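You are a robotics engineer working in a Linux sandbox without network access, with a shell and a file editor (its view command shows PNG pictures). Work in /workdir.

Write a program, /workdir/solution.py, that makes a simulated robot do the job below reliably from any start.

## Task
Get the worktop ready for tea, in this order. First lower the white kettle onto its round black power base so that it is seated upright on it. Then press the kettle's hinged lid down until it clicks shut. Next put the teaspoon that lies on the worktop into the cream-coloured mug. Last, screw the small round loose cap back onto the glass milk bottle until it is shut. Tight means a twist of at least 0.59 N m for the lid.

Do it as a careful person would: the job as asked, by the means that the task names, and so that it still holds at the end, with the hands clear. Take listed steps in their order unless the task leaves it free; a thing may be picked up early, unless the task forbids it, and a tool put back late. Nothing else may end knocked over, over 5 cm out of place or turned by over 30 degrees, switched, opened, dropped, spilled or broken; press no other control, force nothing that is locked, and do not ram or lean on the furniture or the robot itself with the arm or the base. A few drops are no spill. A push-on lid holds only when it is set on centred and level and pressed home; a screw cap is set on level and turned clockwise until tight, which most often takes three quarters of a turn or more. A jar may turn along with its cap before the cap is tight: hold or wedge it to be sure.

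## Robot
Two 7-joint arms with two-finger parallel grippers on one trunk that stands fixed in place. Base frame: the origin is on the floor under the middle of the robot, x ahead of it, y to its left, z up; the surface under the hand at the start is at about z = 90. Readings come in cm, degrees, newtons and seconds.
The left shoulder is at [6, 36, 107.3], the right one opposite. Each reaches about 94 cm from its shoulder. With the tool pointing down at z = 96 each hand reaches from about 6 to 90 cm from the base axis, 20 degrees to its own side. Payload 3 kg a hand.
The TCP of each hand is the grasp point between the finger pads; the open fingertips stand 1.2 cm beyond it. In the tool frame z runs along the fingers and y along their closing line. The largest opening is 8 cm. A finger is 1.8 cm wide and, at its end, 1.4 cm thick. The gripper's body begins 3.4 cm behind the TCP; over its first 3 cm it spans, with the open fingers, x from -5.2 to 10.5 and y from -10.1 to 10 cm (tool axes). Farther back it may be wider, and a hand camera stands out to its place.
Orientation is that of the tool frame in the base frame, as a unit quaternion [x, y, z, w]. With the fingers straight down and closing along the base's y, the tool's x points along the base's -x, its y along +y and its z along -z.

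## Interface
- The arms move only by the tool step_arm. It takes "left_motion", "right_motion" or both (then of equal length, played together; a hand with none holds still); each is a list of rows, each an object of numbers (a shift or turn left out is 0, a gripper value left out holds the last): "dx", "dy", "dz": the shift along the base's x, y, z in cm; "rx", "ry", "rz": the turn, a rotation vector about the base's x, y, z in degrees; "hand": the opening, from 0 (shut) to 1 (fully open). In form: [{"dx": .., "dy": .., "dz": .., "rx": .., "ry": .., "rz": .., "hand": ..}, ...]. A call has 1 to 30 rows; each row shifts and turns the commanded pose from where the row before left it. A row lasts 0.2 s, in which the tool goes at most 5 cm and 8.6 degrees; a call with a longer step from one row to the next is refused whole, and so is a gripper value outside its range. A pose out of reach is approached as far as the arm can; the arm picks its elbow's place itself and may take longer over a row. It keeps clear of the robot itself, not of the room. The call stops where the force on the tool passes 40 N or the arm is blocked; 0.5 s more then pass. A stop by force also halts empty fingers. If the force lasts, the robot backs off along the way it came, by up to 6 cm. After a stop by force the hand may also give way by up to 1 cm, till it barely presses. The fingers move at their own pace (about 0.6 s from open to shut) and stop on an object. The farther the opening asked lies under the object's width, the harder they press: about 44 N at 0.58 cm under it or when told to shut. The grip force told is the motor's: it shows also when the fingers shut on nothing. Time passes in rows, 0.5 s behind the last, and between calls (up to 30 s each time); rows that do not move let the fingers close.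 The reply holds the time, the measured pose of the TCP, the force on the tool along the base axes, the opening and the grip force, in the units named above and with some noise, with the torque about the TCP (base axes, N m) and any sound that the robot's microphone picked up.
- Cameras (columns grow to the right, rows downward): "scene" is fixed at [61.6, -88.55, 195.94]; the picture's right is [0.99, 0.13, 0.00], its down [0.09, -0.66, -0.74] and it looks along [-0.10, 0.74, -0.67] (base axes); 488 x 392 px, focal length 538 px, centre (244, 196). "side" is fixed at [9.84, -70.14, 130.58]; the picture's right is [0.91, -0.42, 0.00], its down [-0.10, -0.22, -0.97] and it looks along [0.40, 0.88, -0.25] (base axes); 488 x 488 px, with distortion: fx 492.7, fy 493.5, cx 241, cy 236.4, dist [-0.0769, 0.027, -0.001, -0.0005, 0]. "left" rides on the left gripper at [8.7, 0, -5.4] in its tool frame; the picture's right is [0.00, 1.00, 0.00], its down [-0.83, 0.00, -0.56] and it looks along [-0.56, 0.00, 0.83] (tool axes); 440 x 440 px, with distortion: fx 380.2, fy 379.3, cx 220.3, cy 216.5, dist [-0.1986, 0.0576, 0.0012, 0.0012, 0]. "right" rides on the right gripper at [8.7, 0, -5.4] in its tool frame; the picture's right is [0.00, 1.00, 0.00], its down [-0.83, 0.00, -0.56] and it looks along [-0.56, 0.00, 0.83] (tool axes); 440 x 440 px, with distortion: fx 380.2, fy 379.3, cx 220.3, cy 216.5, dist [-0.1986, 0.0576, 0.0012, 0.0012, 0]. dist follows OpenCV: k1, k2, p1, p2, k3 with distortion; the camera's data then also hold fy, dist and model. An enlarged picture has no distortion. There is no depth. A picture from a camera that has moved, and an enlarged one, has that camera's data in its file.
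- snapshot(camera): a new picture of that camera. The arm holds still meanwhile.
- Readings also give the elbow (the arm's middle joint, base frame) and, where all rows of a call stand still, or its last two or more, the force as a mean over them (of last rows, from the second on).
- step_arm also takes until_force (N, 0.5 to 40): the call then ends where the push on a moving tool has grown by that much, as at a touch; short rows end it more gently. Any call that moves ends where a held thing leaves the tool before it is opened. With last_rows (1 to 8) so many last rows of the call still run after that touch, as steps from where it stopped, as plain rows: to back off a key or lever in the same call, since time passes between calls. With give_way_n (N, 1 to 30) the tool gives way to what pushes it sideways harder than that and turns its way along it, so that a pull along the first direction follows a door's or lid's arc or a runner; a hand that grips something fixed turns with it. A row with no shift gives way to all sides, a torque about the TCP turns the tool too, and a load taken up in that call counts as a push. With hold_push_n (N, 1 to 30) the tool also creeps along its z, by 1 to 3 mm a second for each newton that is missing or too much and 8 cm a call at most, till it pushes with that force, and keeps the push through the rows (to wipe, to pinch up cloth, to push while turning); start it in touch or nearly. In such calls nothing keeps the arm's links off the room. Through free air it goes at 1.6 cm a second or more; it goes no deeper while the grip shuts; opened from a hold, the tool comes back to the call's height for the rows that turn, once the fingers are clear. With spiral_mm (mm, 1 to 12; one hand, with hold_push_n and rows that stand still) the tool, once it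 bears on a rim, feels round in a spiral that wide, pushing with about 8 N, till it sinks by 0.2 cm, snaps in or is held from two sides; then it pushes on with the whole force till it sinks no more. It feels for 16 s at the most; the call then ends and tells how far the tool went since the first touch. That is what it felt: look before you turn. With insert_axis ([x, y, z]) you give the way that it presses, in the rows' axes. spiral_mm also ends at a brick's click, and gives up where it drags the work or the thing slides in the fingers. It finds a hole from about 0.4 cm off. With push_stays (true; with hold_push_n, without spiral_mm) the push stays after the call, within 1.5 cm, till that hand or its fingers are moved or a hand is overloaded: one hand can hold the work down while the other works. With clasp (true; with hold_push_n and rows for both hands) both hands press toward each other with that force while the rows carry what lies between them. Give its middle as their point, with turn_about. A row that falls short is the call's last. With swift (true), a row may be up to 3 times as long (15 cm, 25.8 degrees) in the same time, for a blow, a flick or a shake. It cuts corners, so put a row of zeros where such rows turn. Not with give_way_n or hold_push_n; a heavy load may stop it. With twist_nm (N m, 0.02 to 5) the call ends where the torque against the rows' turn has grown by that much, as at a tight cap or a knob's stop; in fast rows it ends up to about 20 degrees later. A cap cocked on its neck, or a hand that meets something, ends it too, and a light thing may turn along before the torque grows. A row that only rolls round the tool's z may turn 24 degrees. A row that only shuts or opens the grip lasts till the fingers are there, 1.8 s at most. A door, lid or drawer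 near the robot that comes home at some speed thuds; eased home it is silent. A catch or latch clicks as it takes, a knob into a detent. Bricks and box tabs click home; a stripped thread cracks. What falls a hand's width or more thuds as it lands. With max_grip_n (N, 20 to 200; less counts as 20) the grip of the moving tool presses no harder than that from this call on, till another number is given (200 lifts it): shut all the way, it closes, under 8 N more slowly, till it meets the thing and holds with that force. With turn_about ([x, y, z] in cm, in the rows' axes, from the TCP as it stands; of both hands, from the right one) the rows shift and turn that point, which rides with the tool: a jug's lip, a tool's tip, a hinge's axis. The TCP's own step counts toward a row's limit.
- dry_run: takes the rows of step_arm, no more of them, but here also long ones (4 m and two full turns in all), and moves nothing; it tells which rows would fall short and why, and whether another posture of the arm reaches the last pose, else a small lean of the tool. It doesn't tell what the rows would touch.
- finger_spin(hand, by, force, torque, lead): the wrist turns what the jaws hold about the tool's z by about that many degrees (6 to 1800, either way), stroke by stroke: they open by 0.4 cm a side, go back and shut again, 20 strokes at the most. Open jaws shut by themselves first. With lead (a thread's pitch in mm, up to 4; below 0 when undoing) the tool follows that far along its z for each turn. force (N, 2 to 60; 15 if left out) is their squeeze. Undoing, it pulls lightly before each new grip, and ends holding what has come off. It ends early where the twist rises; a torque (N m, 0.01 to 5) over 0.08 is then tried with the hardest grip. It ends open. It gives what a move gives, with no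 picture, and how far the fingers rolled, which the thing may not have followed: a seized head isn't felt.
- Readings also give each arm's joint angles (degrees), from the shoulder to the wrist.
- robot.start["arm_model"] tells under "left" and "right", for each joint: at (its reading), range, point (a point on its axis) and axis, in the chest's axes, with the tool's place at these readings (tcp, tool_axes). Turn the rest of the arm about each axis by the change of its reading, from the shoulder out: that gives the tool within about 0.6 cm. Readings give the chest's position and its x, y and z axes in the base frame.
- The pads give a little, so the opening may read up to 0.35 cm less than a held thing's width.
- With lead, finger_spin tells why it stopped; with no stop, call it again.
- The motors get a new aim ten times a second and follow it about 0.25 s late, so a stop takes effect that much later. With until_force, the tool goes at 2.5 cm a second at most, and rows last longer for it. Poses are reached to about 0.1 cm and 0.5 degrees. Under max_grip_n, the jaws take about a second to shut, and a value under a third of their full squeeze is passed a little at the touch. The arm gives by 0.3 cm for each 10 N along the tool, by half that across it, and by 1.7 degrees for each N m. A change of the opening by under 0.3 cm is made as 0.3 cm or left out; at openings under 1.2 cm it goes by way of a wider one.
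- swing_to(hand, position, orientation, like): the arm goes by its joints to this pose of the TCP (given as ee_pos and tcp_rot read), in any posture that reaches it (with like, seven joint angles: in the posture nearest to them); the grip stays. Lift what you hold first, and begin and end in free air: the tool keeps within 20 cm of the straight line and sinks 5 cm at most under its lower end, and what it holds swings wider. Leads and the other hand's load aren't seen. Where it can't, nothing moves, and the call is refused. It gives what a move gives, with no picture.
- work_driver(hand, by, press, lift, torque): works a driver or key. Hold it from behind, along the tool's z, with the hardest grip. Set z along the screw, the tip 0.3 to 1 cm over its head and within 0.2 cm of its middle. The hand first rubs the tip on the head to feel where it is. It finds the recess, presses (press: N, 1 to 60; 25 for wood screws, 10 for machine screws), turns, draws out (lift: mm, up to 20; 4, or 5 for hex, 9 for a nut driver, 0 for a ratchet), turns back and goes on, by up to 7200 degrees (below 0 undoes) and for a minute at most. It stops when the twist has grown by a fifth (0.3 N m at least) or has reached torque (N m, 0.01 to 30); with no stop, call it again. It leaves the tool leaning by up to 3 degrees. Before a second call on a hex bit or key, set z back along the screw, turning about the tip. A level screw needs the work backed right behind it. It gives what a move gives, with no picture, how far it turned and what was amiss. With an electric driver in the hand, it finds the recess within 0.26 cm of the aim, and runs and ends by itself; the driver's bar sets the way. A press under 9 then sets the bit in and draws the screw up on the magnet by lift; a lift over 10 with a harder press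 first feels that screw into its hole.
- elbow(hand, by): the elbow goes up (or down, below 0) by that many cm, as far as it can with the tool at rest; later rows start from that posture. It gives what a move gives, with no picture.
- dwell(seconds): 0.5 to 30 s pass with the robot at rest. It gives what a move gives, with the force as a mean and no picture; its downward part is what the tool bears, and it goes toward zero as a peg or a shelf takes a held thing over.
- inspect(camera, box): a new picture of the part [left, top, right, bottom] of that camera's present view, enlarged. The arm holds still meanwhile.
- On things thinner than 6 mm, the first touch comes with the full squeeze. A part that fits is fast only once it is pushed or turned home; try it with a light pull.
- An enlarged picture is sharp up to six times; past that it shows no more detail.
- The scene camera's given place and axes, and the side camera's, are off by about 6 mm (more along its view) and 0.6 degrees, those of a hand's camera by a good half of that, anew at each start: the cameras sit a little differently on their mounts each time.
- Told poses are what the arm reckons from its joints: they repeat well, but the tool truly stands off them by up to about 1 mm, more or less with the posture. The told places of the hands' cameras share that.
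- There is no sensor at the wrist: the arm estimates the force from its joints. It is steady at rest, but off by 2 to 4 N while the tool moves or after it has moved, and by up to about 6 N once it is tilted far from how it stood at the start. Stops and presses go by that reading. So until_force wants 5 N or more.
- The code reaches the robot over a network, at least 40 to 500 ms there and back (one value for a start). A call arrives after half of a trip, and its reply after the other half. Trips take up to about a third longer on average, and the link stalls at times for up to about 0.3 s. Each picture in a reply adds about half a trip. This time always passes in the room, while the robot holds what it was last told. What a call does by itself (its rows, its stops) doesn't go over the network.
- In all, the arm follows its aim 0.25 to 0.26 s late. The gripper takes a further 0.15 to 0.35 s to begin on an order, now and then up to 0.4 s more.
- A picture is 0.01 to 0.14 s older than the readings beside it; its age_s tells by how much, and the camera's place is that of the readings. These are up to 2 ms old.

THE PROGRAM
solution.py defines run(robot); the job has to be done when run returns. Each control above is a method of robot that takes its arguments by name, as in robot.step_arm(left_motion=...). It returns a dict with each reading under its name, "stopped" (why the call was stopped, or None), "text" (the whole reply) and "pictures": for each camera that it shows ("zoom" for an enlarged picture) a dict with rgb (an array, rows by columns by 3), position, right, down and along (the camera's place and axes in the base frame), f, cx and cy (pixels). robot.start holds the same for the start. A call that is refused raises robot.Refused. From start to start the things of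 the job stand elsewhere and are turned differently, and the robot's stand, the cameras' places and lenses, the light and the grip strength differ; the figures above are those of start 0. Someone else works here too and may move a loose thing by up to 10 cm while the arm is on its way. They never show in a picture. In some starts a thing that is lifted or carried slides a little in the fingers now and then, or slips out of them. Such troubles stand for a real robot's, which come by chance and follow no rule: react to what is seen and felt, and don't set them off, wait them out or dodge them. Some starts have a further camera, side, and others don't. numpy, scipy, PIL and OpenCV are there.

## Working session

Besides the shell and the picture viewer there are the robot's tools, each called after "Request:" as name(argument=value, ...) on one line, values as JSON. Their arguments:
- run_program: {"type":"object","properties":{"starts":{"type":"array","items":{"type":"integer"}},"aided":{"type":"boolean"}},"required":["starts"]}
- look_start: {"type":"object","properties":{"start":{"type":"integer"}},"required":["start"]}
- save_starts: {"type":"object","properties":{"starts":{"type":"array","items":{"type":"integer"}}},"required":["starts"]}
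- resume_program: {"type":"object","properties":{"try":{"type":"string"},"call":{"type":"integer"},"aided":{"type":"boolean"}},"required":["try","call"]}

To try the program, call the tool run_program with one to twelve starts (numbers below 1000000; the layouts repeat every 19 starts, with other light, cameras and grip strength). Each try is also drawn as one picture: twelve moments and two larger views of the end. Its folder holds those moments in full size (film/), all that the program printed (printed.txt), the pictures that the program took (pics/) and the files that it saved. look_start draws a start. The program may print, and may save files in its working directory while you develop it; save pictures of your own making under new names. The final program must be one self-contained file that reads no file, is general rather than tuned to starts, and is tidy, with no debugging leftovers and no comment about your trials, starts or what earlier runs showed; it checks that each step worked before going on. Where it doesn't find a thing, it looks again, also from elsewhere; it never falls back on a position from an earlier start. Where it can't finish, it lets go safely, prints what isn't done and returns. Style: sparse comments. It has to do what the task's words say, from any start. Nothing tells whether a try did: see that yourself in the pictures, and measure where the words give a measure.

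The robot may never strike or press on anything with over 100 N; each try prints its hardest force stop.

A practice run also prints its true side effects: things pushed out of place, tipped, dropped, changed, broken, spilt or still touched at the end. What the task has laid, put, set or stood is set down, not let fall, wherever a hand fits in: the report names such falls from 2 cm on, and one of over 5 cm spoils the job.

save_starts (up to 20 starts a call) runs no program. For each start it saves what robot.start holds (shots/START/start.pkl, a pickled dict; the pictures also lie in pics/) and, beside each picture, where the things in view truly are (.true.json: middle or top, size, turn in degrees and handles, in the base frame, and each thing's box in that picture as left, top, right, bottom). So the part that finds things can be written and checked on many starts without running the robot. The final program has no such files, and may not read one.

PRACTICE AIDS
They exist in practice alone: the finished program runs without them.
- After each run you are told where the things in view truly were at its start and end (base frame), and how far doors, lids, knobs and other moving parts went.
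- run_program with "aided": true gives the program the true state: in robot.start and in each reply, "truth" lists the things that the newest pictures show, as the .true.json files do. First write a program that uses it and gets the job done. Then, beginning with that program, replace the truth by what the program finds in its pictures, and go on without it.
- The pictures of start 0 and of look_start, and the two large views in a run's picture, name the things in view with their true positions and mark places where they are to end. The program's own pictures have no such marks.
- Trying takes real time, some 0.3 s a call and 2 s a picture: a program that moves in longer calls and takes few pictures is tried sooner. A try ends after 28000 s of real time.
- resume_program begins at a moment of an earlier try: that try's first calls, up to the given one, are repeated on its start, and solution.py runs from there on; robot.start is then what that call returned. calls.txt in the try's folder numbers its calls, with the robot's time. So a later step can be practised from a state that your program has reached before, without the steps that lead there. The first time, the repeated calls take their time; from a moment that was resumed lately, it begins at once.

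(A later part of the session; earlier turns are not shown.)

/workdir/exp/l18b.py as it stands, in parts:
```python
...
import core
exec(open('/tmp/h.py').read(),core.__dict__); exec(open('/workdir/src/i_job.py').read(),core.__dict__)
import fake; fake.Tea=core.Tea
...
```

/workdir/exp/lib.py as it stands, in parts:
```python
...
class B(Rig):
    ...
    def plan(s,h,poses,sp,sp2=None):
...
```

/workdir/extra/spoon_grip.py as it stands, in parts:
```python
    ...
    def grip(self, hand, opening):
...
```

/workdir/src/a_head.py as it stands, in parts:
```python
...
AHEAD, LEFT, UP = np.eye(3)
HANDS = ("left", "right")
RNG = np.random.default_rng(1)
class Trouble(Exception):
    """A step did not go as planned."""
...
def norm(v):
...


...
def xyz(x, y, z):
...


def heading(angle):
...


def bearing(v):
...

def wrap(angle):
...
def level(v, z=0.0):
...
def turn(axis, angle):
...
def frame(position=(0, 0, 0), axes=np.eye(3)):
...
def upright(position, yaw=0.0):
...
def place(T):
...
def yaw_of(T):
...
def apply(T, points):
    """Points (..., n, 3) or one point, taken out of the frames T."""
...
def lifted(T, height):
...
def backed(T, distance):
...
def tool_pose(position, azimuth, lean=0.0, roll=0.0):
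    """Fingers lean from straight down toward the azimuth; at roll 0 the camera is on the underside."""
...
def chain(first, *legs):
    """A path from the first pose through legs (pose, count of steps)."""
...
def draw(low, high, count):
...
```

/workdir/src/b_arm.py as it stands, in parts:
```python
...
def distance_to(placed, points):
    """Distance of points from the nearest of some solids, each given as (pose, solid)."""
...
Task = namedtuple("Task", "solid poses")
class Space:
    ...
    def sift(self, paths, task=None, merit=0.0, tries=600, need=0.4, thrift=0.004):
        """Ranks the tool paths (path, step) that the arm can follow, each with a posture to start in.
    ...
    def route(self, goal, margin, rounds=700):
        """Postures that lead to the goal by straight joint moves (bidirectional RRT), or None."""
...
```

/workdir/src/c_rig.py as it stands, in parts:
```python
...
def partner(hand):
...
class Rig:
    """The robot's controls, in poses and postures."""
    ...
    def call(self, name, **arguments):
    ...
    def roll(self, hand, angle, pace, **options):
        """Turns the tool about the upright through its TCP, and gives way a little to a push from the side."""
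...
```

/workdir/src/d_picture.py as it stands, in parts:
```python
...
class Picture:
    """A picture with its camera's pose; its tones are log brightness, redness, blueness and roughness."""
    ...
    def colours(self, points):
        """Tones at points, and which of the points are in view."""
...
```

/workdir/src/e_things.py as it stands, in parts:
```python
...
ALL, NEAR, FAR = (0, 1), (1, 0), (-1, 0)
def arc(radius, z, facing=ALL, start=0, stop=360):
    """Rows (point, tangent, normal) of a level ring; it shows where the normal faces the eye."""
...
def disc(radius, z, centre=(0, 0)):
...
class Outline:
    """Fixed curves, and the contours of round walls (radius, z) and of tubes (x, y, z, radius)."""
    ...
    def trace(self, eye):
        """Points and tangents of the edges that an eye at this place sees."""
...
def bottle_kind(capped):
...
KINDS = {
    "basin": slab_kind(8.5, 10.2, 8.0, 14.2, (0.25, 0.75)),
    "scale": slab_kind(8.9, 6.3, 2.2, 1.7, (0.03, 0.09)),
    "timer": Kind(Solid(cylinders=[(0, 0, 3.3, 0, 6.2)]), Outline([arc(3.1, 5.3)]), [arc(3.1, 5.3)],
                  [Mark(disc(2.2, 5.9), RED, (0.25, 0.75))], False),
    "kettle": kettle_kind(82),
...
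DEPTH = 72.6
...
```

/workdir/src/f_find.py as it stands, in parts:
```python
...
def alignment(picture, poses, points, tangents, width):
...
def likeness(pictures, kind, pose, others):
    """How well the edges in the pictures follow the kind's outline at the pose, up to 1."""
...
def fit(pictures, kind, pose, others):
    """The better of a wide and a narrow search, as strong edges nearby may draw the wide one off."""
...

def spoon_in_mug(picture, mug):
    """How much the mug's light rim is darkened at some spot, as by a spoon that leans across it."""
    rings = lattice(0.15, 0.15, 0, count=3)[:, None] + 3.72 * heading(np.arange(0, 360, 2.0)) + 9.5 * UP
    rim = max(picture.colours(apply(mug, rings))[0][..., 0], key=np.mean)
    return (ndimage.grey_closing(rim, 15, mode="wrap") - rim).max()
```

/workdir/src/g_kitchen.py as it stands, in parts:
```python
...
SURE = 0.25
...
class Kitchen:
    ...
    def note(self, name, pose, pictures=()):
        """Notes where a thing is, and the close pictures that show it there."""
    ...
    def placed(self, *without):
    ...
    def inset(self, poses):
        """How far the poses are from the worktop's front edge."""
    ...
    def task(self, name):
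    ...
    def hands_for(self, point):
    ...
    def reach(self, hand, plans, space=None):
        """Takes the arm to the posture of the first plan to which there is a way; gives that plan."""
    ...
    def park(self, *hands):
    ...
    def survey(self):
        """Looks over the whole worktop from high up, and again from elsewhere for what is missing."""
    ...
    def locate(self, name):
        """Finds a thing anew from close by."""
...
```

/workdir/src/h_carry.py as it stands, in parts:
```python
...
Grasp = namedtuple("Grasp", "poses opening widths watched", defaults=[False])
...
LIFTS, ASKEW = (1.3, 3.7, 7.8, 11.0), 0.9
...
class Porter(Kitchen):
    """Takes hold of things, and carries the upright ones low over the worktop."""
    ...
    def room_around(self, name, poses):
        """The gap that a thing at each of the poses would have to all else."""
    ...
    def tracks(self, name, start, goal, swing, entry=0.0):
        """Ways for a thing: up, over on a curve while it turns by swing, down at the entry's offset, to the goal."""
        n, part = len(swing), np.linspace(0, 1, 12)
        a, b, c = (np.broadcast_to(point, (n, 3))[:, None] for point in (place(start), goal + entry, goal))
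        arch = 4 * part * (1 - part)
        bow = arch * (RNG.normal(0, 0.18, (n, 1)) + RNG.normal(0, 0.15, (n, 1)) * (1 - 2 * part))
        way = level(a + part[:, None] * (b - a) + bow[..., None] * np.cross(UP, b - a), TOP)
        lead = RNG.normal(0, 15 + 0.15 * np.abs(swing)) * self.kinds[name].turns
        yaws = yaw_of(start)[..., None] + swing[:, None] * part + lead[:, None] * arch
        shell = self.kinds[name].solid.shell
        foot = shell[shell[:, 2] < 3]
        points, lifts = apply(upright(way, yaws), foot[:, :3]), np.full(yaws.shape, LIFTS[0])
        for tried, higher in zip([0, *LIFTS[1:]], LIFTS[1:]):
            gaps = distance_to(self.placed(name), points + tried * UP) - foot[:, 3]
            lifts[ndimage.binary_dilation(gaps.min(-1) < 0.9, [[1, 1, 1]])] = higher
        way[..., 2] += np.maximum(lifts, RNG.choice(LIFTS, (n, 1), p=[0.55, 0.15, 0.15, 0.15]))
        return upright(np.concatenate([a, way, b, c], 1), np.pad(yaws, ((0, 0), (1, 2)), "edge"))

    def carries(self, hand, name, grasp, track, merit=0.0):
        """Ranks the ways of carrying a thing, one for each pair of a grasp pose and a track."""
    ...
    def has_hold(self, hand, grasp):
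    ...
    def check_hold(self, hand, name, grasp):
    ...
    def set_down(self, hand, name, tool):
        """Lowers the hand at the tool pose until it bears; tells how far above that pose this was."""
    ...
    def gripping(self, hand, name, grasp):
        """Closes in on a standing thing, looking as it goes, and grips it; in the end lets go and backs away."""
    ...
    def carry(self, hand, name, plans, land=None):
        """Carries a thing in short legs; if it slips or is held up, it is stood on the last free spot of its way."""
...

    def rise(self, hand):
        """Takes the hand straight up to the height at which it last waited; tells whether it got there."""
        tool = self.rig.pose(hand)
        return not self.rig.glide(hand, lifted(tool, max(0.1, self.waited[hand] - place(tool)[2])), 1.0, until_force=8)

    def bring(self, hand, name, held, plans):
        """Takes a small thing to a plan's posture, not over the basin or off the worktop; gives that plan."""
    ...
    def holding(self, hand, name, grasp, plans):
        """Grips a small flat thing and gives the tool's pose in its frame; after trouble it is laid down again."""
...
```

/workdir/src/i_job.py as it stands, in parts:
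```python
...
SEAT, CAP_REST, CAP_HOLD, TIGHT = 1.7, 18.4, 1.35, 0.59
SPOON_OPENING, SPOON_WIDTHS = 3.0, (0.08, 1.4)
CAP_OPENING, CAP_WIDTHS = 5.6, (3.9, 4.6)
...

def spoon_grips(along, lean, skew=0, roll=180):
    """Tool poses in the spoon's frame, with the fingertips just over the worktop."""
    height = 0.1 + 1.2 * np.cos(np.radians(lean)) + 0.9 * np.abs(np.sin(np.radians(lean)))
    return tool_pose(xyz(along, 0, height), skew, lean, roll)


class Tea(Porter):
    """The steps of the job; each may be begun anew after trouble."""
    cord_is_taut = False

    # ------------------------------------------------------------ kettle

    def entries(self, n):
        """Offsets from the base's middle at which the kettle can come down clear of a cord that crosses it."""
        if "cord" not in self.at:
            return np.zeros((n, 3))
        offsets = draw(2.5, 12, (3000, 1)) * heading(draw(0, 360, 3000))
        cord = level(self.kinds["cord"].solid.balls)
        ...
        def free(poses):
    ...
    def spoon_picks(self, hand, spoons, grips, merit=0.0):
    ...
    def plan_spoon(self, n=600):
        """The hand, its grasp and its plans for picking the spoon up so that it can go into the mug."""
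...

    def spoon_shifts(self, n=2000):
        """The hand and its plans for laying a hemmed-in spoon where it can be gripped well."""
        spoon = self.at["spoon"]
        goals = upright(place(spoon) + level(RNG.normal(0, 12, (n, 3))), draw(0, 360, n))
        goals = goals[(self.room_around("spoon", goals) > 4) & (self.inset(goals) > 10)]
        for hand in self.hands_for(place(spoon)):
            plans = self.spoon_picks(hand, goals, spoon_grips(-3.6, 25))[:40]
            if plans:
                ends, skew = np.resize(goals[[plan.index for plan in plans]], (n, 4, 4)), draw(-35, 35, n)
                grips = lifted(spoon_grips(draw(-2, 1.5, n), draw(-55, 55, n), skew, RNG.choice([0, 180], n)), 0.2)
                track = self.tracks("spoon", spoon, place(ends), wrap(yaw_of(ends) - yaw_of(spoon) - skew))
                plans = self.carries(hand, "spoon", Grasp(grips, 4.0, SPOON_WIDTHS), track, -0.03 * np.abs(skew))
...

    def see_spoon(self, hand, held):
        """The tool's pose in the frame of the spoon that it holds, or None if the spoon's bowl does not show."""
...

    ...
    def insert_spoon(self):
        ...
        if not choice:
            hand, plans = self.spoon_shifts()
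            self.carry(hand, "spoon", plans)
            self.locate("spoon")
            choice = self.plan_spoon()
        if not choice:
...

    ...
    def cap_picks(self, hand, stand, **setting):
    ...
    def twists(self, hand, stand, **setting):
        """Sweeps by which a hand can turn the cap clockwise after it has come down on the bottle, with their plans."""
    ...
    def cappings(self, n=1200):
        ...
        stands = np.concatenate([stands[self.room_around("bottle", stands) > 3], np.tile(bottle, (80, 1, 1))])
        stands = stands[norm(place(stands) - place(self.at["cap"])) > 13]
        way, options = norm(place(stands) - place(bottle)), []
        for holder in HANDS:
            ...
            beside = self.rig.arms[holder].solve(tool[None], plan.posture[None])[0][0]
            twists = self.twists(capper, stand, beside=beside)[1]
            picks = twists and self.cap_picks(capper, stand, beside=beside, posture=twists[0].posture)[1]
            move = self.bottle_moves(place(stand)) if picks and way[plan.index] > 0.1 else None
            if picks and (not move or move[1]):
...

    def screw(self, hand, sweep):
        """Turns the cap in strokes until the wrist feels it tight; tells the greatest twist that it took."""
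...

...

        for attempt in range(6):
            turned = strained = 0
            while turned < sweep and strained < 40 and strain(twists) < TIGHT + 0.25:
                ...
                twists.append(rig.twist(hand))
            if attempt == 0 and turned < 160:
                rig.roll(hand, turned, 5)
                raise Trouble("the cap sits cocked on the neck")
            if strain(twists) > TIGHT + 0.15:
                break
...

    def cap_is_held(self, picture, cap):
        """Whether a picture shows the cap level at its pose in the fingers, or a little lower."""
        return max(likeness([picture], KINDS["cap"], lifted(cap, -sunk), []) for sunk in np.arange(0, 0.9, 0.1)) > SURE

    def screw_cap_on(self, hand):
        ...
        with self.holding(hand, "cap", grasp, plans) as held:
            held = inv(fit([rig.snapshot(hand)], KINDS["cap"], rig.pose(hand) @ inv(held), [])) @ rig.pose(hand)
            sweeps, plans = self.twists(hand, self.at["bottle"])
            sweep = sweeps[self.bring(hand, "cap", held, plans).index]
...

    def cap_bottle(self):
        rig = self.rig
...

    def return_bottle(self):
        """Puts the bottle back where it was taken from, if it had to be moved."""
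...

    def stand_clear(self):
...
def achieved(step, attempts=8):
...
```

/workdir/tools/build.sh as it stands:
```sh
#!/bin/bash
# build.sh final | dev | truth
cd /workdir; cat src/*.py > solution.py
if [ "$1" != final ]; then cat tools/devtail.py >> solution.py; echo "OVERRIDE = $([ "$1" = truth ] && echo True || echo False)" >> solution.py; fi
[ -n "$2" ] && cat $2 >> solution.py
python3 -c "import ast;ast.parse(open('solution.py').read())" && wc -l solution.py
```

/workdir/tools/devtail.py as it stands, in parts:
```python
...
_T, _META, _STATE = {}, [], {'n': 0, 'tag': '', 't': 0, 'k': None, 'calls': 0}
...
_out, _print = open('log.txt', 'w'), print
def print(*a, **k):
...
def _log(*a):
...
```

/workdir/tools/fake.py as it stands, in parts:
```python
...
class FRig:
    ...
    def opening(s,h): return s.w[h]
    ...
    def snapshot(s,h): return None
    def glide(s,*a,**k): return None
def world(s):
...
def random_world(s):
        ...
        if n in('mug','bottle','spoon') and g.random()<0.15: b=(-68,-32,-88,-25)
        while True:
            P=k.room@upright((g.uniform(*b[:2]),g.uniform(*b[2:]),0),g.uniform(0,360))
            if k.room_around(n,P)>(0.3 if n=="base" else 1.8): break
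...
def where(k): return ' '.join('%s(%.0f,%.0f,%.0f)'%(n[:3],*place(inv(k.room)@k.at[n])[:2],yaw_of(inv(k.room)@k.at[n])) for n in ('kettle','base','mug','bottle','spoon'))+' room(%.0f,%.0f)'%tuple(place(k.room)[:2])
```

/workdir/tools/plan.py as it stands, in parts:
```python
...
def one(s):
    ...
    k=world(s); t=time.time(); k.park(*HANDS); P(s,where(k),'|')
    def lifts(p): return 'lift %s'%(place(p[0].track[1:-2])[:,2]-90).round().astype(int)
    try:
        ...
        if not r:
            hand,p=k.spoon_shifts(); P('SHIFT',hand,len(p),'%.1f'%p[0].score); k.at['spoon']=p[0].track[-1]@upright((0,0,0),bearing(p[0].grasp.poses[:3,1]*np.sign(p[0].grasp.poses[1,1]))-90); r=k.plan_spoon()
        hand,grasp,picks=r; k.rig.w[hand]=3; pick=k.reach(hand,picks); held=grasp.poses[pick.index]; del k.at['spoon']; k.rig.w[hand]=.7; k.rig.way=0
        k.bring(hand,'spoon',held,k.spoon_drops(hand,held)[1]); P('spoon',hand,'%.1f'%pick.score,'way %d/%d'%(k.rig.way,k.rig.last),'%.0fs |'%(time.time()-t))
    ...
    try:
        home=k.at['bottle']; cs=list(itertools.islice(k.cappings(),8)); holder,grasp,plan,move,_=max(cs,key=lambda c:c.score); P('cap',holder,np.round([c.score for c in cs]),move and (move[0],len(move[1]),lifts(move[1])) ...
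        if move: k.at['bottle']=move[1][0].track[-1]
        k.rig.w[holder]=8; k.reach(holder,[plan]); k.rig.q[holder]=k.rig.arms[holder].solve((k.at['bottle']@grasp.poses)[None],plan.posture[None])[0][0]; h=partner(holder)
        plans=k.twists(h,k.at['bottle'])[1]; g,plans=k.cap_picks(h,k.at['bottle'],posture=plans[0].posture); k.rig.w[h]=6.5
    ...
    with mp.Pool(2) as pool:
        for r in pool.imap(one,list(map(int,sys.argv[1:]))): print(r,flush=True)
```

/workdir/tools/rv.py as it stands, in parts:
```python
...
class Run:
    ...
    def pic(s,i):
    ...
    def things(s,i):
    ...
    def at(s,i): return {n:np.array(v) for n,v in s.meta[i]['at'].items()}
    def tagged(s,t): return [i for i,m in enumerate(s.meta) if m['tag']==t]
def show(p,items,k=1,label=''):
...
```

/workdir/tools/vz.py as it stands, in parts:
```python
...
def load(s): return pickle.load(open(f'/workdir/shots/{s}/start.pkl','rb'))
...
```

View /workdir/viz/a.png

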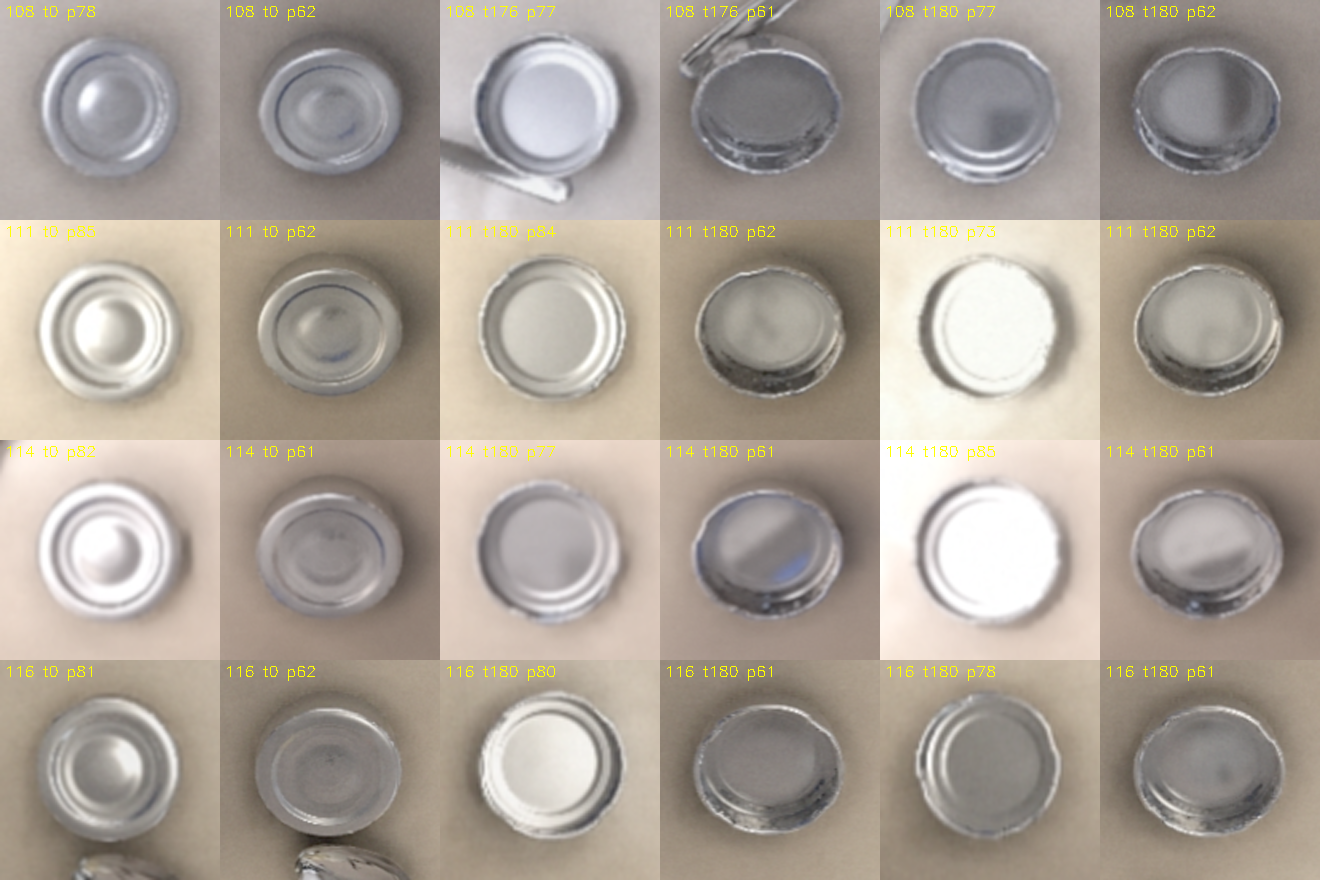

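```bash
cd /workdir; cat > exp/capflip.py <<'E'
import sys; sys.path.insert(0,'/workdir/tools')
from rv import *
data=[]
for d in sorted(glob.glob('runs/04[0-8]_*')+glob.glob('runs/03[0-9]_*')):
    if not os.path.exists(d+'/meta.json') or not os.path.isdir(d+'/pics'): continue
    try: r=Run(int(d[5:8]),int(d.split('start')[1]))
    except Exception: continue
    if len(r.files)!=len(r.meta): continue
    for i in r.tagged('confirm cap'):
        t=r.things(i).get('lid'); tilt=t.get('tilt',0) if t else 0
        p=r.pic(i); pose=fit([p],KINDS['cap'],r.at(i)['cap'],[]); p.tensors={}
        data.append((d[5:],i,tilt,p,pose))
pickle.dump([(a,b,c,p.data,p.pose,p.usable>0,pose) for a,b,c,p,pose in data],open('/tmp/capflip.pkl','wb')); print(len(data),sum(x[2]>90 for x in data))
E
OMP_NUM_THREADS=1 python3 exp/capflip.py; cat /tmp/plan1.txt | cut -c1-420
```

```text
66 13
```

```bash
cd /workdir; cat > exp/capflip2.py <<'E'
import sys; sys.path.insert(0,'/workdir/tools')
from rv import *
D=[]
for a,b,c,data,P,us,pose in pickle.load(open('/tmp/capflip.pkl','rb')):
    p=Picture(data,P); p.usable=us.astype(np.float32); p.rgb=data['rgb']; D.append((a,b,c,p,pose))
UPT=KINDS['cap']._replace(outline=Outline([arc(2.15,1.2),arc(1.9,0.15,FAR),arc(1.5,0.15,FAR)]))
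def ring(p,pose,c,w=1.4):
    pts,t=Outline([c]).trace(apply(inv(pose),p.eye)); a,n=alignment(p,pose,pts,t,w); return a/(n+3)
rows=[]
for a,b,c,p,pose in D:
    p2=fit([p],UPT,pose,[]); l1=likeness([p],KINDS['cap'],pose,[]); l2=likeness([p],UPT,p2,[])
    rows.append((c>90,l1,l2,l1-l2,ring(p,pose,arc(1.6,1.05,NEAR)),ring(p,pose,arc(1.6,1.05,FAR)),ring(p,p2,arc(1.5,.15,FAR)),ring(p,p2,arc(1.9,.15,FAR)),norm(place(p2)-place(pose))))
R=np.array(rows)
for f in (0,1):
    x=R[R[:,0]==f][:,1:]; print(f,len(x)); print(' min',x.min(0)); print(' med',np.median(x,0)); print(' max',x.max(0))
E
OMP_NUM_THREADS=1 python3 exp/capflip2.py; cat /tmp/plan1.txt | cut -c1-420
```

```text
0 53
 min [ 0.34  0.27 -0.05  0.19 -0.03  0.12  0.25  0.  ]
 med [0.53 0.45 0.08 0.56 0.31 0.35 0.39 0.09]
 max [0.67 0.54 0.22 0.8  0.79 0.7  0.7  0.5 ]
1 13
 min [ 0.3   0.4  -0.12 -0.1   0.16  0.18  0.2   0.01]
 med [ 0.47  0.49 -0.04  0.21  0.34  0.34  0.37  0.07]
 max [0.58 0.59 0.07 0.52 0.53 0.53 0.54 0.15]
```

```bash
cd /workdir; cat > exp/capflip2.py <<'E'
import sys; sys.path.insert(0,'/workdir/tools')
from rv import *
D=[]
for a,b,c,data,P,us,pose in pickle.load(open('/tmp/capflip.pkl','rb')):
    p=Picture(data,P); p.usable=us.astype(np.float32); p.rgb=data['rgb']; D.append((a,b,c,p,pose))
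rows=[]
for a,b,c,p,pose in D:
    far=bearing(apply(inv(pose),p.eye))+180
    def tone(r,z,half=50): return p.colours(apply(pose,r*heading(far+np.arange(-half,half+1,5.))+z*UP))[0]
    wall=np.vstack([tone(2.0,z) for z in (0.4,0.6,0.8)]); floor=p.colours(apply(pose,disc(1.2,0.1)))[0]
    rim=np.max([tone(r,1.15) for r in (2.0,2.08,2.16)],0); out=tone(2.45,1.15)
    rows.append((c>90,wall[:,0].mean()-floor[:,0].mean(),wall[:,0].mean()-rim[:,0].mean(),wall[:,3].mean(),wall[:,0].mean()-out[:,0].mean(),np.std(np.diff(wall[:,0]))))
R=np.array(rows)
for f in (0,1):
    x=R[R[:,0]==f][:,1:]; print(f,len(x)); print(' min',x.min(0)); print(' med',np.median(x,0)); print(' max',x.max(0))
E
OMP_NUM_THREADS=1 python3 exp/capflip2.py; cat /tmp/plan1.txt | cut -c1-420; ps aux | grep plan.py | head -4
```

```text
0 53
 min [-0.13 -0.29  0.6  -0.16  0.05]
 med [0.15 0.05 0.74 0.1  0.08]
 max [0.4  0.25 0.94 0.6  0.17]
1 13
 min [-0.94 -0.91  0.78 -0.74  0.14]
 med [-0.6  -0.61  0.86 -0.38  0.19]
 max [-0.13 -0.38  0.9  -0.03  0.25]
1000 ket(-59,-23,73) bas(-17,-25,101) mug(-54,-46,-70) bot(-40,-65,-135) spo(-63,-75,116) room(110,62) | seat 0 turn 176 4.0 1.6 lift [1 1 1 1 1 1 1 1 1 1 1 1] seat 229 0.5 lift [1 1 1 1 1 1 4 4 4 4 4 4] 33s | reseat 364 lid 330 135 | spoon right 5.3 way 60/3 10s | cap left [10. 15. 15. 13. 15. 15. 15. 14.] ('left', 305, 'lift [1 1 1 1 1 1 1 1 1 1 1 1]') sweep 260 way 104/3 38s
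1001 ket(-65,-30,-51) bas(-23,-10,-85) mug(-55,-57,130) bot(-43,-65,96) spo(-55,-84,-40) room(104,57) | seat 267 2.0 lift [1 1 1 1 1 1 4 4 4 4 4 4] 11s | reseat 626 lid 359 389 | spoon left 4.4 way 97/4 7s | cap left [12. 11.  9. 10. 12.  9.  9. 10.] ('right', 331, 'lift [1 1 1 1 1 1 1 1 1 1 1 1]') sweep 260 way 86/5 37s
agent    13865  0.0  0.0   4320  2656 ?        S    08:13   0:00 grep plan.py
```

```bash
cd /workdir; python3 - <<'E'
import re
def sub(path, old, new):
    s=open(path).read(); assert s.count(old)==1,(path,old[:60],s.count(old)); open(path,'w').write(s.replace(old,new))

sub('src/h_carry.py','''        for tried, higher in zip([0, *LIFTS[1:]], LIFTS[1:]):
            gaps = distance_to(self.placed(name), points + tried * UP) - foot[:, 3]
            lifts[ndimage.binary_dilation(gaps.min(-1) < 0.9, [[1, 1, 1]])] = higher
''','''        need = np.minimum(0.9, self.room_around(name, start) - 0.1)[..., None]
        for tried, higher in zip([0, *LIFTS[1:]], LIFTS[1:]):
            gaps = distance_to(self.placed(name), points + tried * UP) - foot[:, 3]
            lifts[ndimage.binary_dilation(gaps.min(-1) < need, [[1, 1, 1]])] = higher
''')
sub('src/h_carry.py','''    def rise(self, hand):''','''    def open_spots(self, name, n=2000):
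        """Poses not far from a flat thing's own, at which it would lie free."""
        poses = self.at[name] @ upright(level(RNG.normal(0, 12, (n, 3))), RNG.normal(0, 80, n))
        return poses[(self.room_around(name, poses) > 4) & (self.inset(poses) > 10)]

    def shift(self, name, grasp, merit, goals, n=2000):
        """Carries a hemmed-in flat thing to one of the goals, by any of the grasp's poses that has room."""
        start, tools = self.at[name], self.at[name] @ grasp.poses
        for hand in self.hands_for(place(start)):
            space = self.space(hand, name, opening=grasp.opening)
            picks = space.sift(chain(backed(tools, 9), (tools, 3)), self.task(name), merit)
            index = [pick.index for pick in picks if self.inset(tools[pick.index]) > 1]
            if index and len(goals):
                index, ends = np.resize(index, n), goals[RNG.integers(len(goals), size=n)]
                track = self.tracks(name, start, place(ends), wrap(yaw_of(ends) - yaw_of(start)))
                plans = self.carries(hand, name, grasp._replace(poses=grasp.poses[index]), track, merit[index])
                if plans:
                    self.carry(hand, name, plans)
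                    return self.locate(name)
        raise Trouble(f"there is no way to take the {name}")

    def rise(self, hand):''')

s=open('src/i_job.py').read()
a=s.index('    def spoon_shifts('); b=s.index('    def see_spoon(')
s=s[:a]+'''    def free_spoon(self, n=3000):
        """Lays a hemmed-in spoon where it can be gripped well."""
        spots, along, skew = self.open_spots("spoon"), draw(-6, 2, n), draw(-45, 45, n)
        plans = [plan for hand in HANDS for plan in self.spoon_picks(hand, spots, spoon_grips(-3.6, 25))[:30]]
        grasp = Grasp(spoon_grips(along, draw(-55, 55, n), skew, RNG.choice([0, 180], n)), SPOON_OPENING, SPOON_WIDTHS)
        self.shift("spoon", grasp, -0.04 * np.abs(skew) - 0.1 * np.abs(along), spots[[plan.index for plan in plans]])

'''+s[b:]
open('src/i_job.py','w').write(s)
sub('src/i_job.py','''            hand, plans = self.spoon_shifts()
            self.carry(hand, "spoon", plans)
            self.locate("spoon")
''','''            self.free_spoon()
''')
E
cut -c1-420 /tmp/plan1.txt | grep -c . ; grep "FAIL\|SHIFT" /tmp/plan1.txt | cut -c1-420
```

```text
2
```

```bash
sleep 60; grep -c . /tmp/plan1.txt; ps aux | grep plan.py | cut -c1-80
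```

```text
2
agent    13906  0.0  0.0   4320  2644 ?        S    08:17   0:00 grep plan.py
```

```bash
cd /workdir; python3 - <<'E'
def sub(path, old, new):
    s=open(path).read(); assert s.count(old)==1,(path,old[:60],s.count(old)); open(path,'w').write(s.replace(old,new))
J='src/i_job.py'
sub('src/f_find.py','''def spoon_in_mug(''','''def cap_hollow(picture, cap):
    """How much the cap is shaded where, if it lay upside down, the far side of its inner wall would show."""
    def brightness(points):
        return picture.colours(apply(cap, points))[0][..., 0]

    far = heading(bearing(apply(inv(cap), picture.eye)) + np.arange(130, 231, 5.0))
    wall = brightness(2.0 * far + xyz(0, 0, [[0.4], [0.6], [0.8]]))
    rim = brightness(np.multiply.outer([2.0, 2.08, 2.16], far) + 1.15 * UP).max(0)
    return (rim.mean() + brightness(disc(1.2, 0.1)).mean()) / 2 - wall.mean()


def spoon_in_mug(''')
sub(J,'''def spoon_grips(''','''class Upturned(Trouble):
    """The cap lies on its back."""


def spoon_grips(''')
sub(J,'''    cord_is_taut = False
''','''    cord_is_taut, cap_turned = False, 0
''')
sub(J,'''        stands = stands[norm(place(stands) - place(self.at["cap"])) > 13]
''','''        if "cap" in self.at:
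            stands = stands[norm(place(stands) - place(self.at["cap"])) > 13]
''')
sub(J,'''            twists = self.twists(capper, stand, beside=beside)[1]
            picks = twists and self.cap_picks(capper, stand, beside=beside, posture=twists[0].posture)[1]
''','''            picks = twists = self.twists(capper, stand, beside=beside)[1]
            if twists and "cap" in self.at:
                picks = self.cap_picks(capper, stand, beside=beside, posture=twists[0].posture)[1]
''')
sub(J,'''        for attempt in range(6):
            turned = strained = 0''','''        for _ in range(6):
            turned = strained = 0''')
sub(J,'''            if attempt == 0 and turned < 160:
                rig.roll(hand, turned, 5)
                raise Trouble("the cap sits cocked on the neck")
''','''            if self.cap_turned + turned < 160:
                rig.roll(hand, turned, 5)
                raise Trouble("the cap sits cocked on the neck")
            self.cap_turned += turned
''')
sub(J,'''for sunk in np.arange(0, 0.9, 0.1)) > SURE''','''for sunk in np.arange(0, 0.9, 0.1)) > 0.18''')
sub(J,'''            held = inv(fit([rig.snapshot(hand)], KINDS["cap"], rig.pose(hand) @ inv(held), [])) @ rig.pose(hand)
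            sweeps, plans''','''            picture = rig.snapshot(hand)
            cap = fit([picture], KINDS["cap"], rig.pose(hand) @ inv(held), [])
            if cap_hollow(self.sights["cap"][-1], cap) + cap_hollow(picture, cap) > 0.6:
                raise Upturned("the cap lies upside down")
            held, self.cap_turned = inv(cap) @ rig.pose(hand), 0
            sweeps, plans''')
s=open(J).read()
a=s.index('    def cap_bottle('); b=s.index('    def return_bottle(')
s=s[:a]+'''    def tighten_cap(self, hand):
        """Screws down a cap that is already on the bottle; tells the twist that it took."""
        self.rig.grip(hand, CAP_OPENING)
        sweeps, plans = self.twists(hand, self.at["bottle"])
        sweep = sweeps[self.reach(hand, plans).index]
        grasp = Grasp(inv(self.at["bottle"]) @ lifted(self.rig.pose(hand), -5.3), CAP_OPENING, CAP_WIDTHS)
        with self.gripping(hand, "bottle", grasp):
            return self.screw(hand, sweep)

    def takings(self, hand, tool, beside=None):
        """Tool poses at which a hand can take the cap out of the other's fingers, from across; with their plans."""
        tools = tool @ frame((2 * CAP_HOLD - 1.2) * UP, turn(AHEAD, 180) @ turn(UP, [-90, 90]))
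        space = self.space(hand, opening=CAP_OPENING, beside=beside)
        return tools, space.sift(chain(backed(tools, 10), (backed(tools, 5), 2)), tries=100, need=1)

    def offers(self, hand, n=1500):
        """Plans for holding the cap out to the other hand, low over the worktop."""
        spots = apply(self.room, xyz(draw(10 - DEPTH, -35, n), draw(-80, -20, n), draw(14, 34, n)))
        tools = tool_pose(spots, draw(0, 360, n), draw(55, 125, n), draw(0, 360, n))
        plans = self.space(hand).sift(chain(tools, (backed(tools, 8), 2)), merit=-0.1 * spots[:, 2], tries=n, need=2)
        return list(itertools.islice(
            (plan for plan in plans if self.takings(partner(hand), tools[plan.index], plan.posture)[1]), 5))

    def turn_cap_over(self, giver):
        """Passes the cap to the other hand, which lays it down the other way up."""
        rig, taker, spots = self.rig, partner(giver), self.open_spots("cap")
        self.park(*HANDS)
        grasp, picks = self.cap_picks(giver, self.at["bottle"])
        ends = spots @ grasp.poses[0]
        lays = self.space(taker, "cap", opening=grasp.opening).sift(
            chain(lifted(ends, 10), (ends, 3)), Task(KINDS["cap"].solid, spots[:, None]))
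        if not lays:
            raise Trouble("there is no place to lay the cap")
        with self.holding(giver, "cap", grasp, picks) as held:
            self.bring(giver, "cap", held, self.offers(giver))
            self.check_hold(giver, "cap", grasp)
            rig.grip(taker, CAP_OPENING)
            tools, plans = self.takings(taker, rig.pose(giver))
            tool = tools[self.reach(taker, plans).index]
            if not rig.glide(taker, tool, 0.5, until_force=8):
                rig.grip(taker, 0)
            yielder = giver if self.has_hold(taker, grasp) else taker
            rig.grip(yielder, CAP_OPENING)
            rig.glide(yielder, backed(rig.pose(yielder), 8))
            self.check_hold(taker, "cap", grasp)
        self.park(giver)
        lay = self.bring(taker, "cap", grasp.poses[0], lays)
        rig.glide(taker, lifted(ends[lay.index], 1), until_force=8)
        self.set_down(taker, "cap", ends[lay.index])
        rig.grip(taker, grasp.opening)
        self.rise(taker)
        self.note("cap", spots[lay.index])

    def free_cap(self, n=3000):
        lean = draw(0, 45, n)
        grips = tool_pose(place(spoon_grips(0, lean)), draw(0, 360, n), lean, RNG.choice([0, 180], n))
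        self.shift("cap", Grasp(grips, CAP_OPENING, CAP_WIDTHS), -0.02 * lean, self.open_spots("cap"))

    def cap_bottle(self):
        rig = self.rig
        self.at.pop("cap", None)
        self.survey()
        if "cap" in self.at:
            self.locate("cap")
        self.locate("bottle")
        self.park(*HANDS)
        cappings = list(itertools.islice(self.cappings(), 8))
        if not cappings:
            if "cap" in self.at:
                self.free_cap()
            raise Trouble("there is no place where the bottle can be capped")
        holder, grasp, plan, move, _ = max(cappings, key=lambda capping: capping.score)
        if move:
            self.carry(move[0], "bottle", move[1])
            self.park(partner(holder))
        rig.grip(holder, grasp.opening)
        self.reach(holder, [plan])
        try:
            with self.gripping(holder, "bottle", grasp):
                twist = (self.screw_cap_on if "cap" in self.at else self.tighten_cap)(partner(holder))
        except Upturned:
            self.turn_cap_over(partner(holder))
            raise
        self.kinds["bottle"] = bottle_kind(True)
        self.stowed.add("cap")
        if twist < TIGHT + 0.05:
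            raise Trouble("the cap is not tight")

'''+s[b:]
open(J,'w').write(s)
E
grep -c . /tmp/plan1.txt;  grep "FAIL\|SHIFT" /tmp/plan1.txt | cut -c1-420
```

```text
2
```

```bash
cd /workdir; python3 - <<'E'
def sub(path, old, new):
    s=open(path).read(); assert s.count(old)==1,(path,old[:60],s.count(old)); open(path,'w').write(s.replace(old,new))
sub('src/i_job.py','''        self.at.pop("cap", None)
''','')
E
sleep 120; cut -c1-500 /tmp/plan1.txt | tail -n +3; which py-spy gdb
```

```text
which: no py-spy in (/usr/local/sbin:/usr/local/bin:/usr/sbin:/usr/bin:/sbin:/bin)
which: no gdb in (/usr/local/sbin:/usr/local/bin:/usr/sbin:/usr/bin:/sbin:/bin)
```

```bash
cd /workdir; pkill -f tools/plan.py; python3 - <<'E'
s=open('tools/plan.py').read()
s=s.replace("""            hand,p=k.spoon_shifts(); P('SHIFT',hand,len(p),'%.1f'%p[0].score); k.at['spoon']=p[0].track[-1]@upright((0,0,0),bearing(p[0].grasp.poses[:3,1]*np.sign(p[0].grasp.poses[1,1]))-90); r=k.plan_spoon()
""","""            k.free_spoon(); r=k.plan_spoon()
""")
s=s.replace("""    def lifts(p):""","""    import faulthandler; faulthandler.dump_traceback_later(240)
    def carry(hand,name,p):
        P('SHIFT',name,hand,len(p),'%.1f'%p[0].score,lifts(p)); g=p[0].grasp.poses; k.at[name]=p[0].track[-1]@upright((0,0,0),bearing(g[:3,1]*np.sign(g[1,1]))-90)
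    k.carry=carry; k.locate=lambda n: None
    def lifts(p):""")
s=s.replace("""cs=list(itertools.islice(k.cappings(),8)); holder""","""cs=list(itertools.islice(k.cappings(),8))
        if not cs: k.free_cap(); cs=list(itertools.islice(k.cappings(),8))
        holder""")
s=s.replace("pool.imap(","pool.imap_unordered(")
open('tools/plan.py','w').write(s)
E
OMP_NUM_THREADS=1 timeout 300 python3 tools/plan.py 1002 1003 2>&1 | cut -c1-500
```

```text
1003 ket(-63,-23,-122) bas(-13,-15,123) mug(-65,-49,-49) bot(-43,-61,-170) spo(-67,-61,172) room(43,125) | seat 0 turn 577 4.0 2.0 lift [1 1 1 1 1 1 1 1 1 1 1 1] seat 70 -3.9 lift [1 1 1 1 8 8 8 8 8 8 4 4] 42s | reseat 899 lid 505 533 | SHIFT spoon left 857 3.5 lift [1 1 1 1 1 1 1 1 1 1 1 1] spoon left 5.4 way 56/4 12s | cap right [15. 13. 14. 14. 14. 13. 15. 14.] ('left', 483, 'lift [1 1 1 1 1 1 1 1 1 1 1 1]') sweep 260 way 29/3 33s
Timeout (0:04:00)!
Thread 0x00007fbf1c2dc780 (most recent call first):
  File "__init__", line ??? in __init__
  <invalid frame>
```

```bash
cd /workdir; pkill -f tools/plan.py; python3 - <<'E'
s=open('tools/fake.py').read()
s=s.replace("        while True:\n","        for tries in itertools.count():\n            if tries==200: b=(-68,-32,-88,-25)\n")
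open('tools/fake.py','w').write(s)
s=open('tools/plan.py').read()
s=s.replace("    import faulthandler; faulthandler.dump_traceback_later(240)\n","")
open('tools/plan.py','w').write(s)
E
OMP_NUM_THREADS=1 python3 -c "
import sys; sys.path.insert(0,'tools')
from fake import *
print(where(world(1002)))"
(OMP_NUM_THREADS=1 nohup python3 tools/plan.py 1002 $(seq 1004 1049) > /tmp/plan1.txt 2>&1 &)
cat > extra/cap_slip.py <<'E'


_DROPS = {'left': 3}
_bring, _hollow = Porter.bring, cap_hollow


def cap_hollow(picture, cap):
    r = _hollow(picture, cap)
    _META[-1]['tag'] = 'hollow'
    _log('hollow %.2f' % r, 'tilt', _T.get('lid', {}).get('tilt'))
    return r


def _dropping(self, hand, name, held, plans):
    import inspect
    if inspect.stack()[1].function != 'screw_cap_on' or _DROPS['left'] <= 0:
        return _bring(self, hand, name, held, plans)
    rig, travel = self.rig, Rig.travel

    def part(rig, hand, route):
        q = np.vstack([np.linspace(a, b, int(np.abs(b - a).max()) + 2) for a, b in zip(route, route[1:])])
        end = q[int(np.random.uniform(0.05, 1.0) * len(q))]
        done = [r for r in route if np.argmin(norm(q - r)) < np.argmin(norm(q - end))]
        travel(rig, hand, done + [end])
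        _log('DROP from', place(rig.pose(hand) @ inv(held)), 'width', rig.opening(hand))
        v = 0.6 * heading(np.random.uniform(0, 360))
        rig.rows(hand, [dict(dx=v[0], dy=v[1], hand=0.7)] * 3 + [{}] * 3)
        rig.call('dwell', seconds=1.0)
        _DROPS['left'] -= 1
        raise Trouble('dropped on purpose')
    Rig.travel = part
    try:
        return _bring(self, hand, name, held, plans)
    finally:
        Rig.travel = travel


Porter.bring = _dropping


def _run(robot):
    np.random.seed(int(1000 * abs(robot.start['left_ee_pos'][0] + robot.start['right_joint angles'][2])) % 99991)
    tea = Tea(Rig(robot))
    _print('result', achieved(tea.cap_bottle, 12), achieved(tea.return_bottle), _DROPS)
    tea.stand_clear()
E
tools/build.sh dev extra/cap_slip.py
```

```text
ket(-62,-17,140) bas(-20,-18,67) mug(-38,-63,-26) bot(-62,-86,148) spo(-68,-74,148) room(114,57)
2295 solution.py
```

```bash
cd /workdir; sed -i "s/    _print('result', achieved(tea.cap_bottle, 12)/    achieved(tea.put_spoon)\n    _print('result', achieved(tea.cap_bottle, 12)/" extra/cap_slip.py; tools/build.sh dev extra/cap_slip.py
```

```text
2296 solution.py
```

Request:
run_program(starts=[108,111,114], aided=true)

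```text
start 108: the program ran to its end; ended at 2183 s after 1210 calls; force stops 1, the hardest at 51 N; side effects: milk bottle/cap was dropped, not set down; picture: runs/050_start108/film.png
truly, at the start (base frame, cm): kettle middle [52.4, 41.2, 99.8], turned -63.0 degrees; kettle base top [92.6, 44.6, 91.7], turned 120.0 degrees; kettle lid middle [53.4, 39.3, 115.6], turned to 81.8 degrees (shut 0.0, open 82.0); teaspoon middle [48.8, -25.5, 90.7], turned 142.0 degrees; mug middle [59.3, 8.6, 94.7], turned -114.0 degrees; glass milk bottle middle [82.8, 0.5, 99.4], turned -81.0 degrees; kettle switch middle [44.9, 34.6, 92.2], turned to 0.0 degrees (shut 0.0, open 14.0); lid middle [60.0, -17.0, 90.6], turned -90.0 degrees
truly, at the end (base frame, cm): kettle middle [52.4, 41.2, 99.8], turned -63.0 degrees; kettle base top [92.6, 44.6, 91.7], turned 120.0 degrees; kettle lid middle [53.4, 39.3, 115.6], turned to 81.8 degrees (shut 0.0, open 82.0); teaspoon middle [61.4, 11.2, 96.8], turned -159.0 degrees; mug middle [59.3, 8.6, 94.7], turned -114.0 degrees; glass milk bottle middle [83.0, 0.5, 99.4], turned -88.0 degrees
truly, parts that move: kettle lid turns from 0 (shut) to 82 (open) degrees: 81.8 at the start, 81.8 to 81.8 on the way, 81.8 at the end; kettle switch turns from 0 (shut) to 14 (open) degrees: 0 at the start, 0 to 0 on the way, 0 at the end; dial turns from 0 (shut) to 355 (open) degrees: 0 at the start, 0 to 0 on the way, 0 at the end; kitchen scale tare button slides from 0 (shut) to 2 (open) mm: -0 at the start, -0 to -0 on the way, -0 at the end; top drawer slides from 0 (shut) to 475 (open) mm: 0 at the start, 0 to 0 on the way, 0 at the end; second drawer slides from 0 (shut) to 475 (open) mm: 0 at the start, 0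 to 0 on the way, 0 at the end; third drawer slides from 0 (shut) to 475 (open) mm: 0 at the start, 0 to 0 on the way, 0 at the end; left crockery cupboard door turns from 0 (shut) to 108 (open) degrees: 0 at the start, 0 to 0 on the way, 0 at the end
put_spoon: the spoon is not to be found
put_spoon: the right hand does not hold the spoon
cap_bottle: dropped on purpose
cap_bottle: the cap lies upside down
cap_bottle: dropped on purpose
cap_bottle: the left hand does not hold the bottle
cap_bottle: the left hand does not hold the bottle
cap_bottle: the left hand does not hold the bottle
cap_bottle: the left hand does not hold the bottle
cap_bottle: the right arm left its way: stopped (right hand): the force on the tool passed its limit
cap_bottle: dropped on purpose
cap_bottle: the cap lies upside down
return_bottle: the bottle slid in the fingers
return_bottle: the bottle slid in the fingers
return_bottle: the bottle is not back in its place
result True True {'left': 0}

start 111: the program ran to its end; ended at 1198 s after 604 calls; force stops 0; side effects: milk bottle/cap was dropped, not set down; picture: runs/050_start111/film.png
truly, at the start (base frame, cm): kettle middle [44.4, 37.2, 99.8], turned 43.0 degrees; kettle base top [83.7, 36.5, 91.7], turned 176.0 degrees; kettle lid middle [45.9, 38.7, 115.6], turned to 81.8 degrees (shut 0.0, open 82.0); teaspoon middle [42.4, -10.1, 90.7], turned 4.0 degrees; mug middle [39.8, 4.0, 94.7], turned -152.0 degrees; glass milk bottle middle [65.9, -9.5, 99.4], turned -168.0 degrees; kettle switch middle [52.8, 31.8, 92.2], turned to 0.0 degrees (shut 0.0, open 14.0); dial middle [64.0, 48.0, 94.8], turned to 0.0 degrees (shut 0.0, open 355.0); kitchen timer middle [64.0, 48.0, 91.7], turned -75.0 degrees
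truly, at the end (base frame, cm): kettle middle [44.4, 37.2, 99.8], turned 43.0 degrees; kettle base top [83.7, 36.5, 91.7], turned 176.0 degrees; kettle lid middle [45.9, 38.7, 115.6], turned to 81.8 degrees (shut 0.0, open 82.0); teaspoon middle [40.5, 3.5, 96.8], turned 59.0 degrees; mug middle [39.8, 4.0, 94.7], turned -152.0 degrees; glass milk bottle middle [65.8, -8.7, 99.4], turned -168.0 degrees
truly, parts that move: kettle lid turns from 0 (shut) to 82 (open) degrees: 81.8 at the start, 81.8 to 81.8 on the way, 81.8 at the end; kettle switch turns from 0 (shut) to 14 (open) degrees: 0 at the start, 0 to 0 on the way, 0 at the end; dial turns from 0 (shut) to 355 (open) degrees: 0 at the start, 0 to 0 on the way, 0 at the end; crockery cupboard light button slides from 0 (shut) to 2 (open) mm: -0 at the start, -0 to -0 on the way, -0 at the end; kitchen scale tare button slides from 0 (shut) to 2 (open) mm: -0 at the start, -0 to -0 on the way, -0 at the end; left crockery cupboard door turns from 0 (shut) to 108 (open) degrees: 0 at the start, 0 to 0 on the way, 0 at the end; top drawer slides from 0 (shut) to 475 (open) mm: 0 at the start, 0 to 0 on the way, 0 at the end; second drawer slides from 0 (shut) to 475 (open) mm: 0 at the start, 0 to 0 on the way, 0 at the end
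cap_bottle: dropped on purpose
cap_bottle: dropped on purpose
cap_bottle: dropped on purpose
cap_bottle: the cap lies upside down
cap_bottle: swing_to was refused: it found no way there; nothing moved
cap_bottle: swing_to was refused: it found no way there; nothing moved
result True True {'left': 0}

start 114: the program ran to its end; ended at 1155 s after 591 calls; force stops 0; side effects: milk bottle/cap was dropped, not set down; picture: runs/050_start114/film.png
truly, at the start (base frame, cm): kettle middle [48.3, 34.6, 99.8], turned 114.0 degrees; kettle base top [85.2, 36.8, 91.7], turned 149.0 degrees; kettle lid middle [47.4, 36.5, 115.6], turned to 81.8 degrees (shut 0.0, open 82.0); teaspoon middle [44.7, -17.2, 90.7], turned -94.0 degrees; mug middle [41.9, 8.4, 94.7], turned -83.0 degrees; glass milk bottle middle [71.6, 1.5, 99.4], turned 88.0 degrees; crockery cupboard light button middle [83.4, -3.0, 140.6], slid to -0.0 (shut 0.0, open 0.2)
truly, at the end (base frame, cm): kettle middle [48.3, 34.6, 99.8], turned 114.0 degrees; kettle base top [85.2, 36.8, 91.7], turned 149.0 degrees; kettle lid middle [47.4, 36.5, 115.6], turned to 81.8 degrees (shut 0.0, open 82.0); teaspoon middle [42.7, 12.4, 97.1], turned -129.0 degrees; mug middle [42.0, 8.8, 94.7], turned -79.0 degrees; glass milk bottle middle [71.1, 1.4, 99.4], turned 88.0 degrees
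truly, parts that move: kettle lid turns from 0 (shut) to 82 (open) degrees: 81.8 at the start, 81.8 to 81.8 on the way, 81.8 at the end; crockery cupboard light button slides from 0 (shut) to 2 (open) mm: -0 at the start, -0 to -0 on the way, -0 at the end; kitchen scale tare button slides from 0 (shut) to 2 (open) mm: -0 at the start, -0 to -0 on the way, -0 at the end; kettle switch turns from 0 (shut) to 14 (open) degrees: 0 at the start, 0 to 0 on the way, 0 at the end; top drawer slides from 0 (shut) to 475 (open) mm: 0 at the start, 0 to 0 on the way, 0 at the end; second drawer slides from 0 (shut) to 475 (open) mm: 0 at the start, 0 to 0 on the way, 0 at the end; dial turns from 0 (shut) to 355 (open) degrees: 0 at the start, 0 to 0 on the way, 0 at the end; dishwasher program dial turns from 0 (shut) to 240 (open) degrees: 0 at the start, 0 to 0 on the way, 0 at the end
cap_bottle: dropped on purpose
cap_bottle: dropped on purpose
cap_bottle: the cap lies upside down
cap_bottle: there is no way to turn the cap
cap_bottle: dropped on purpose
result True True {'left': 0}
```

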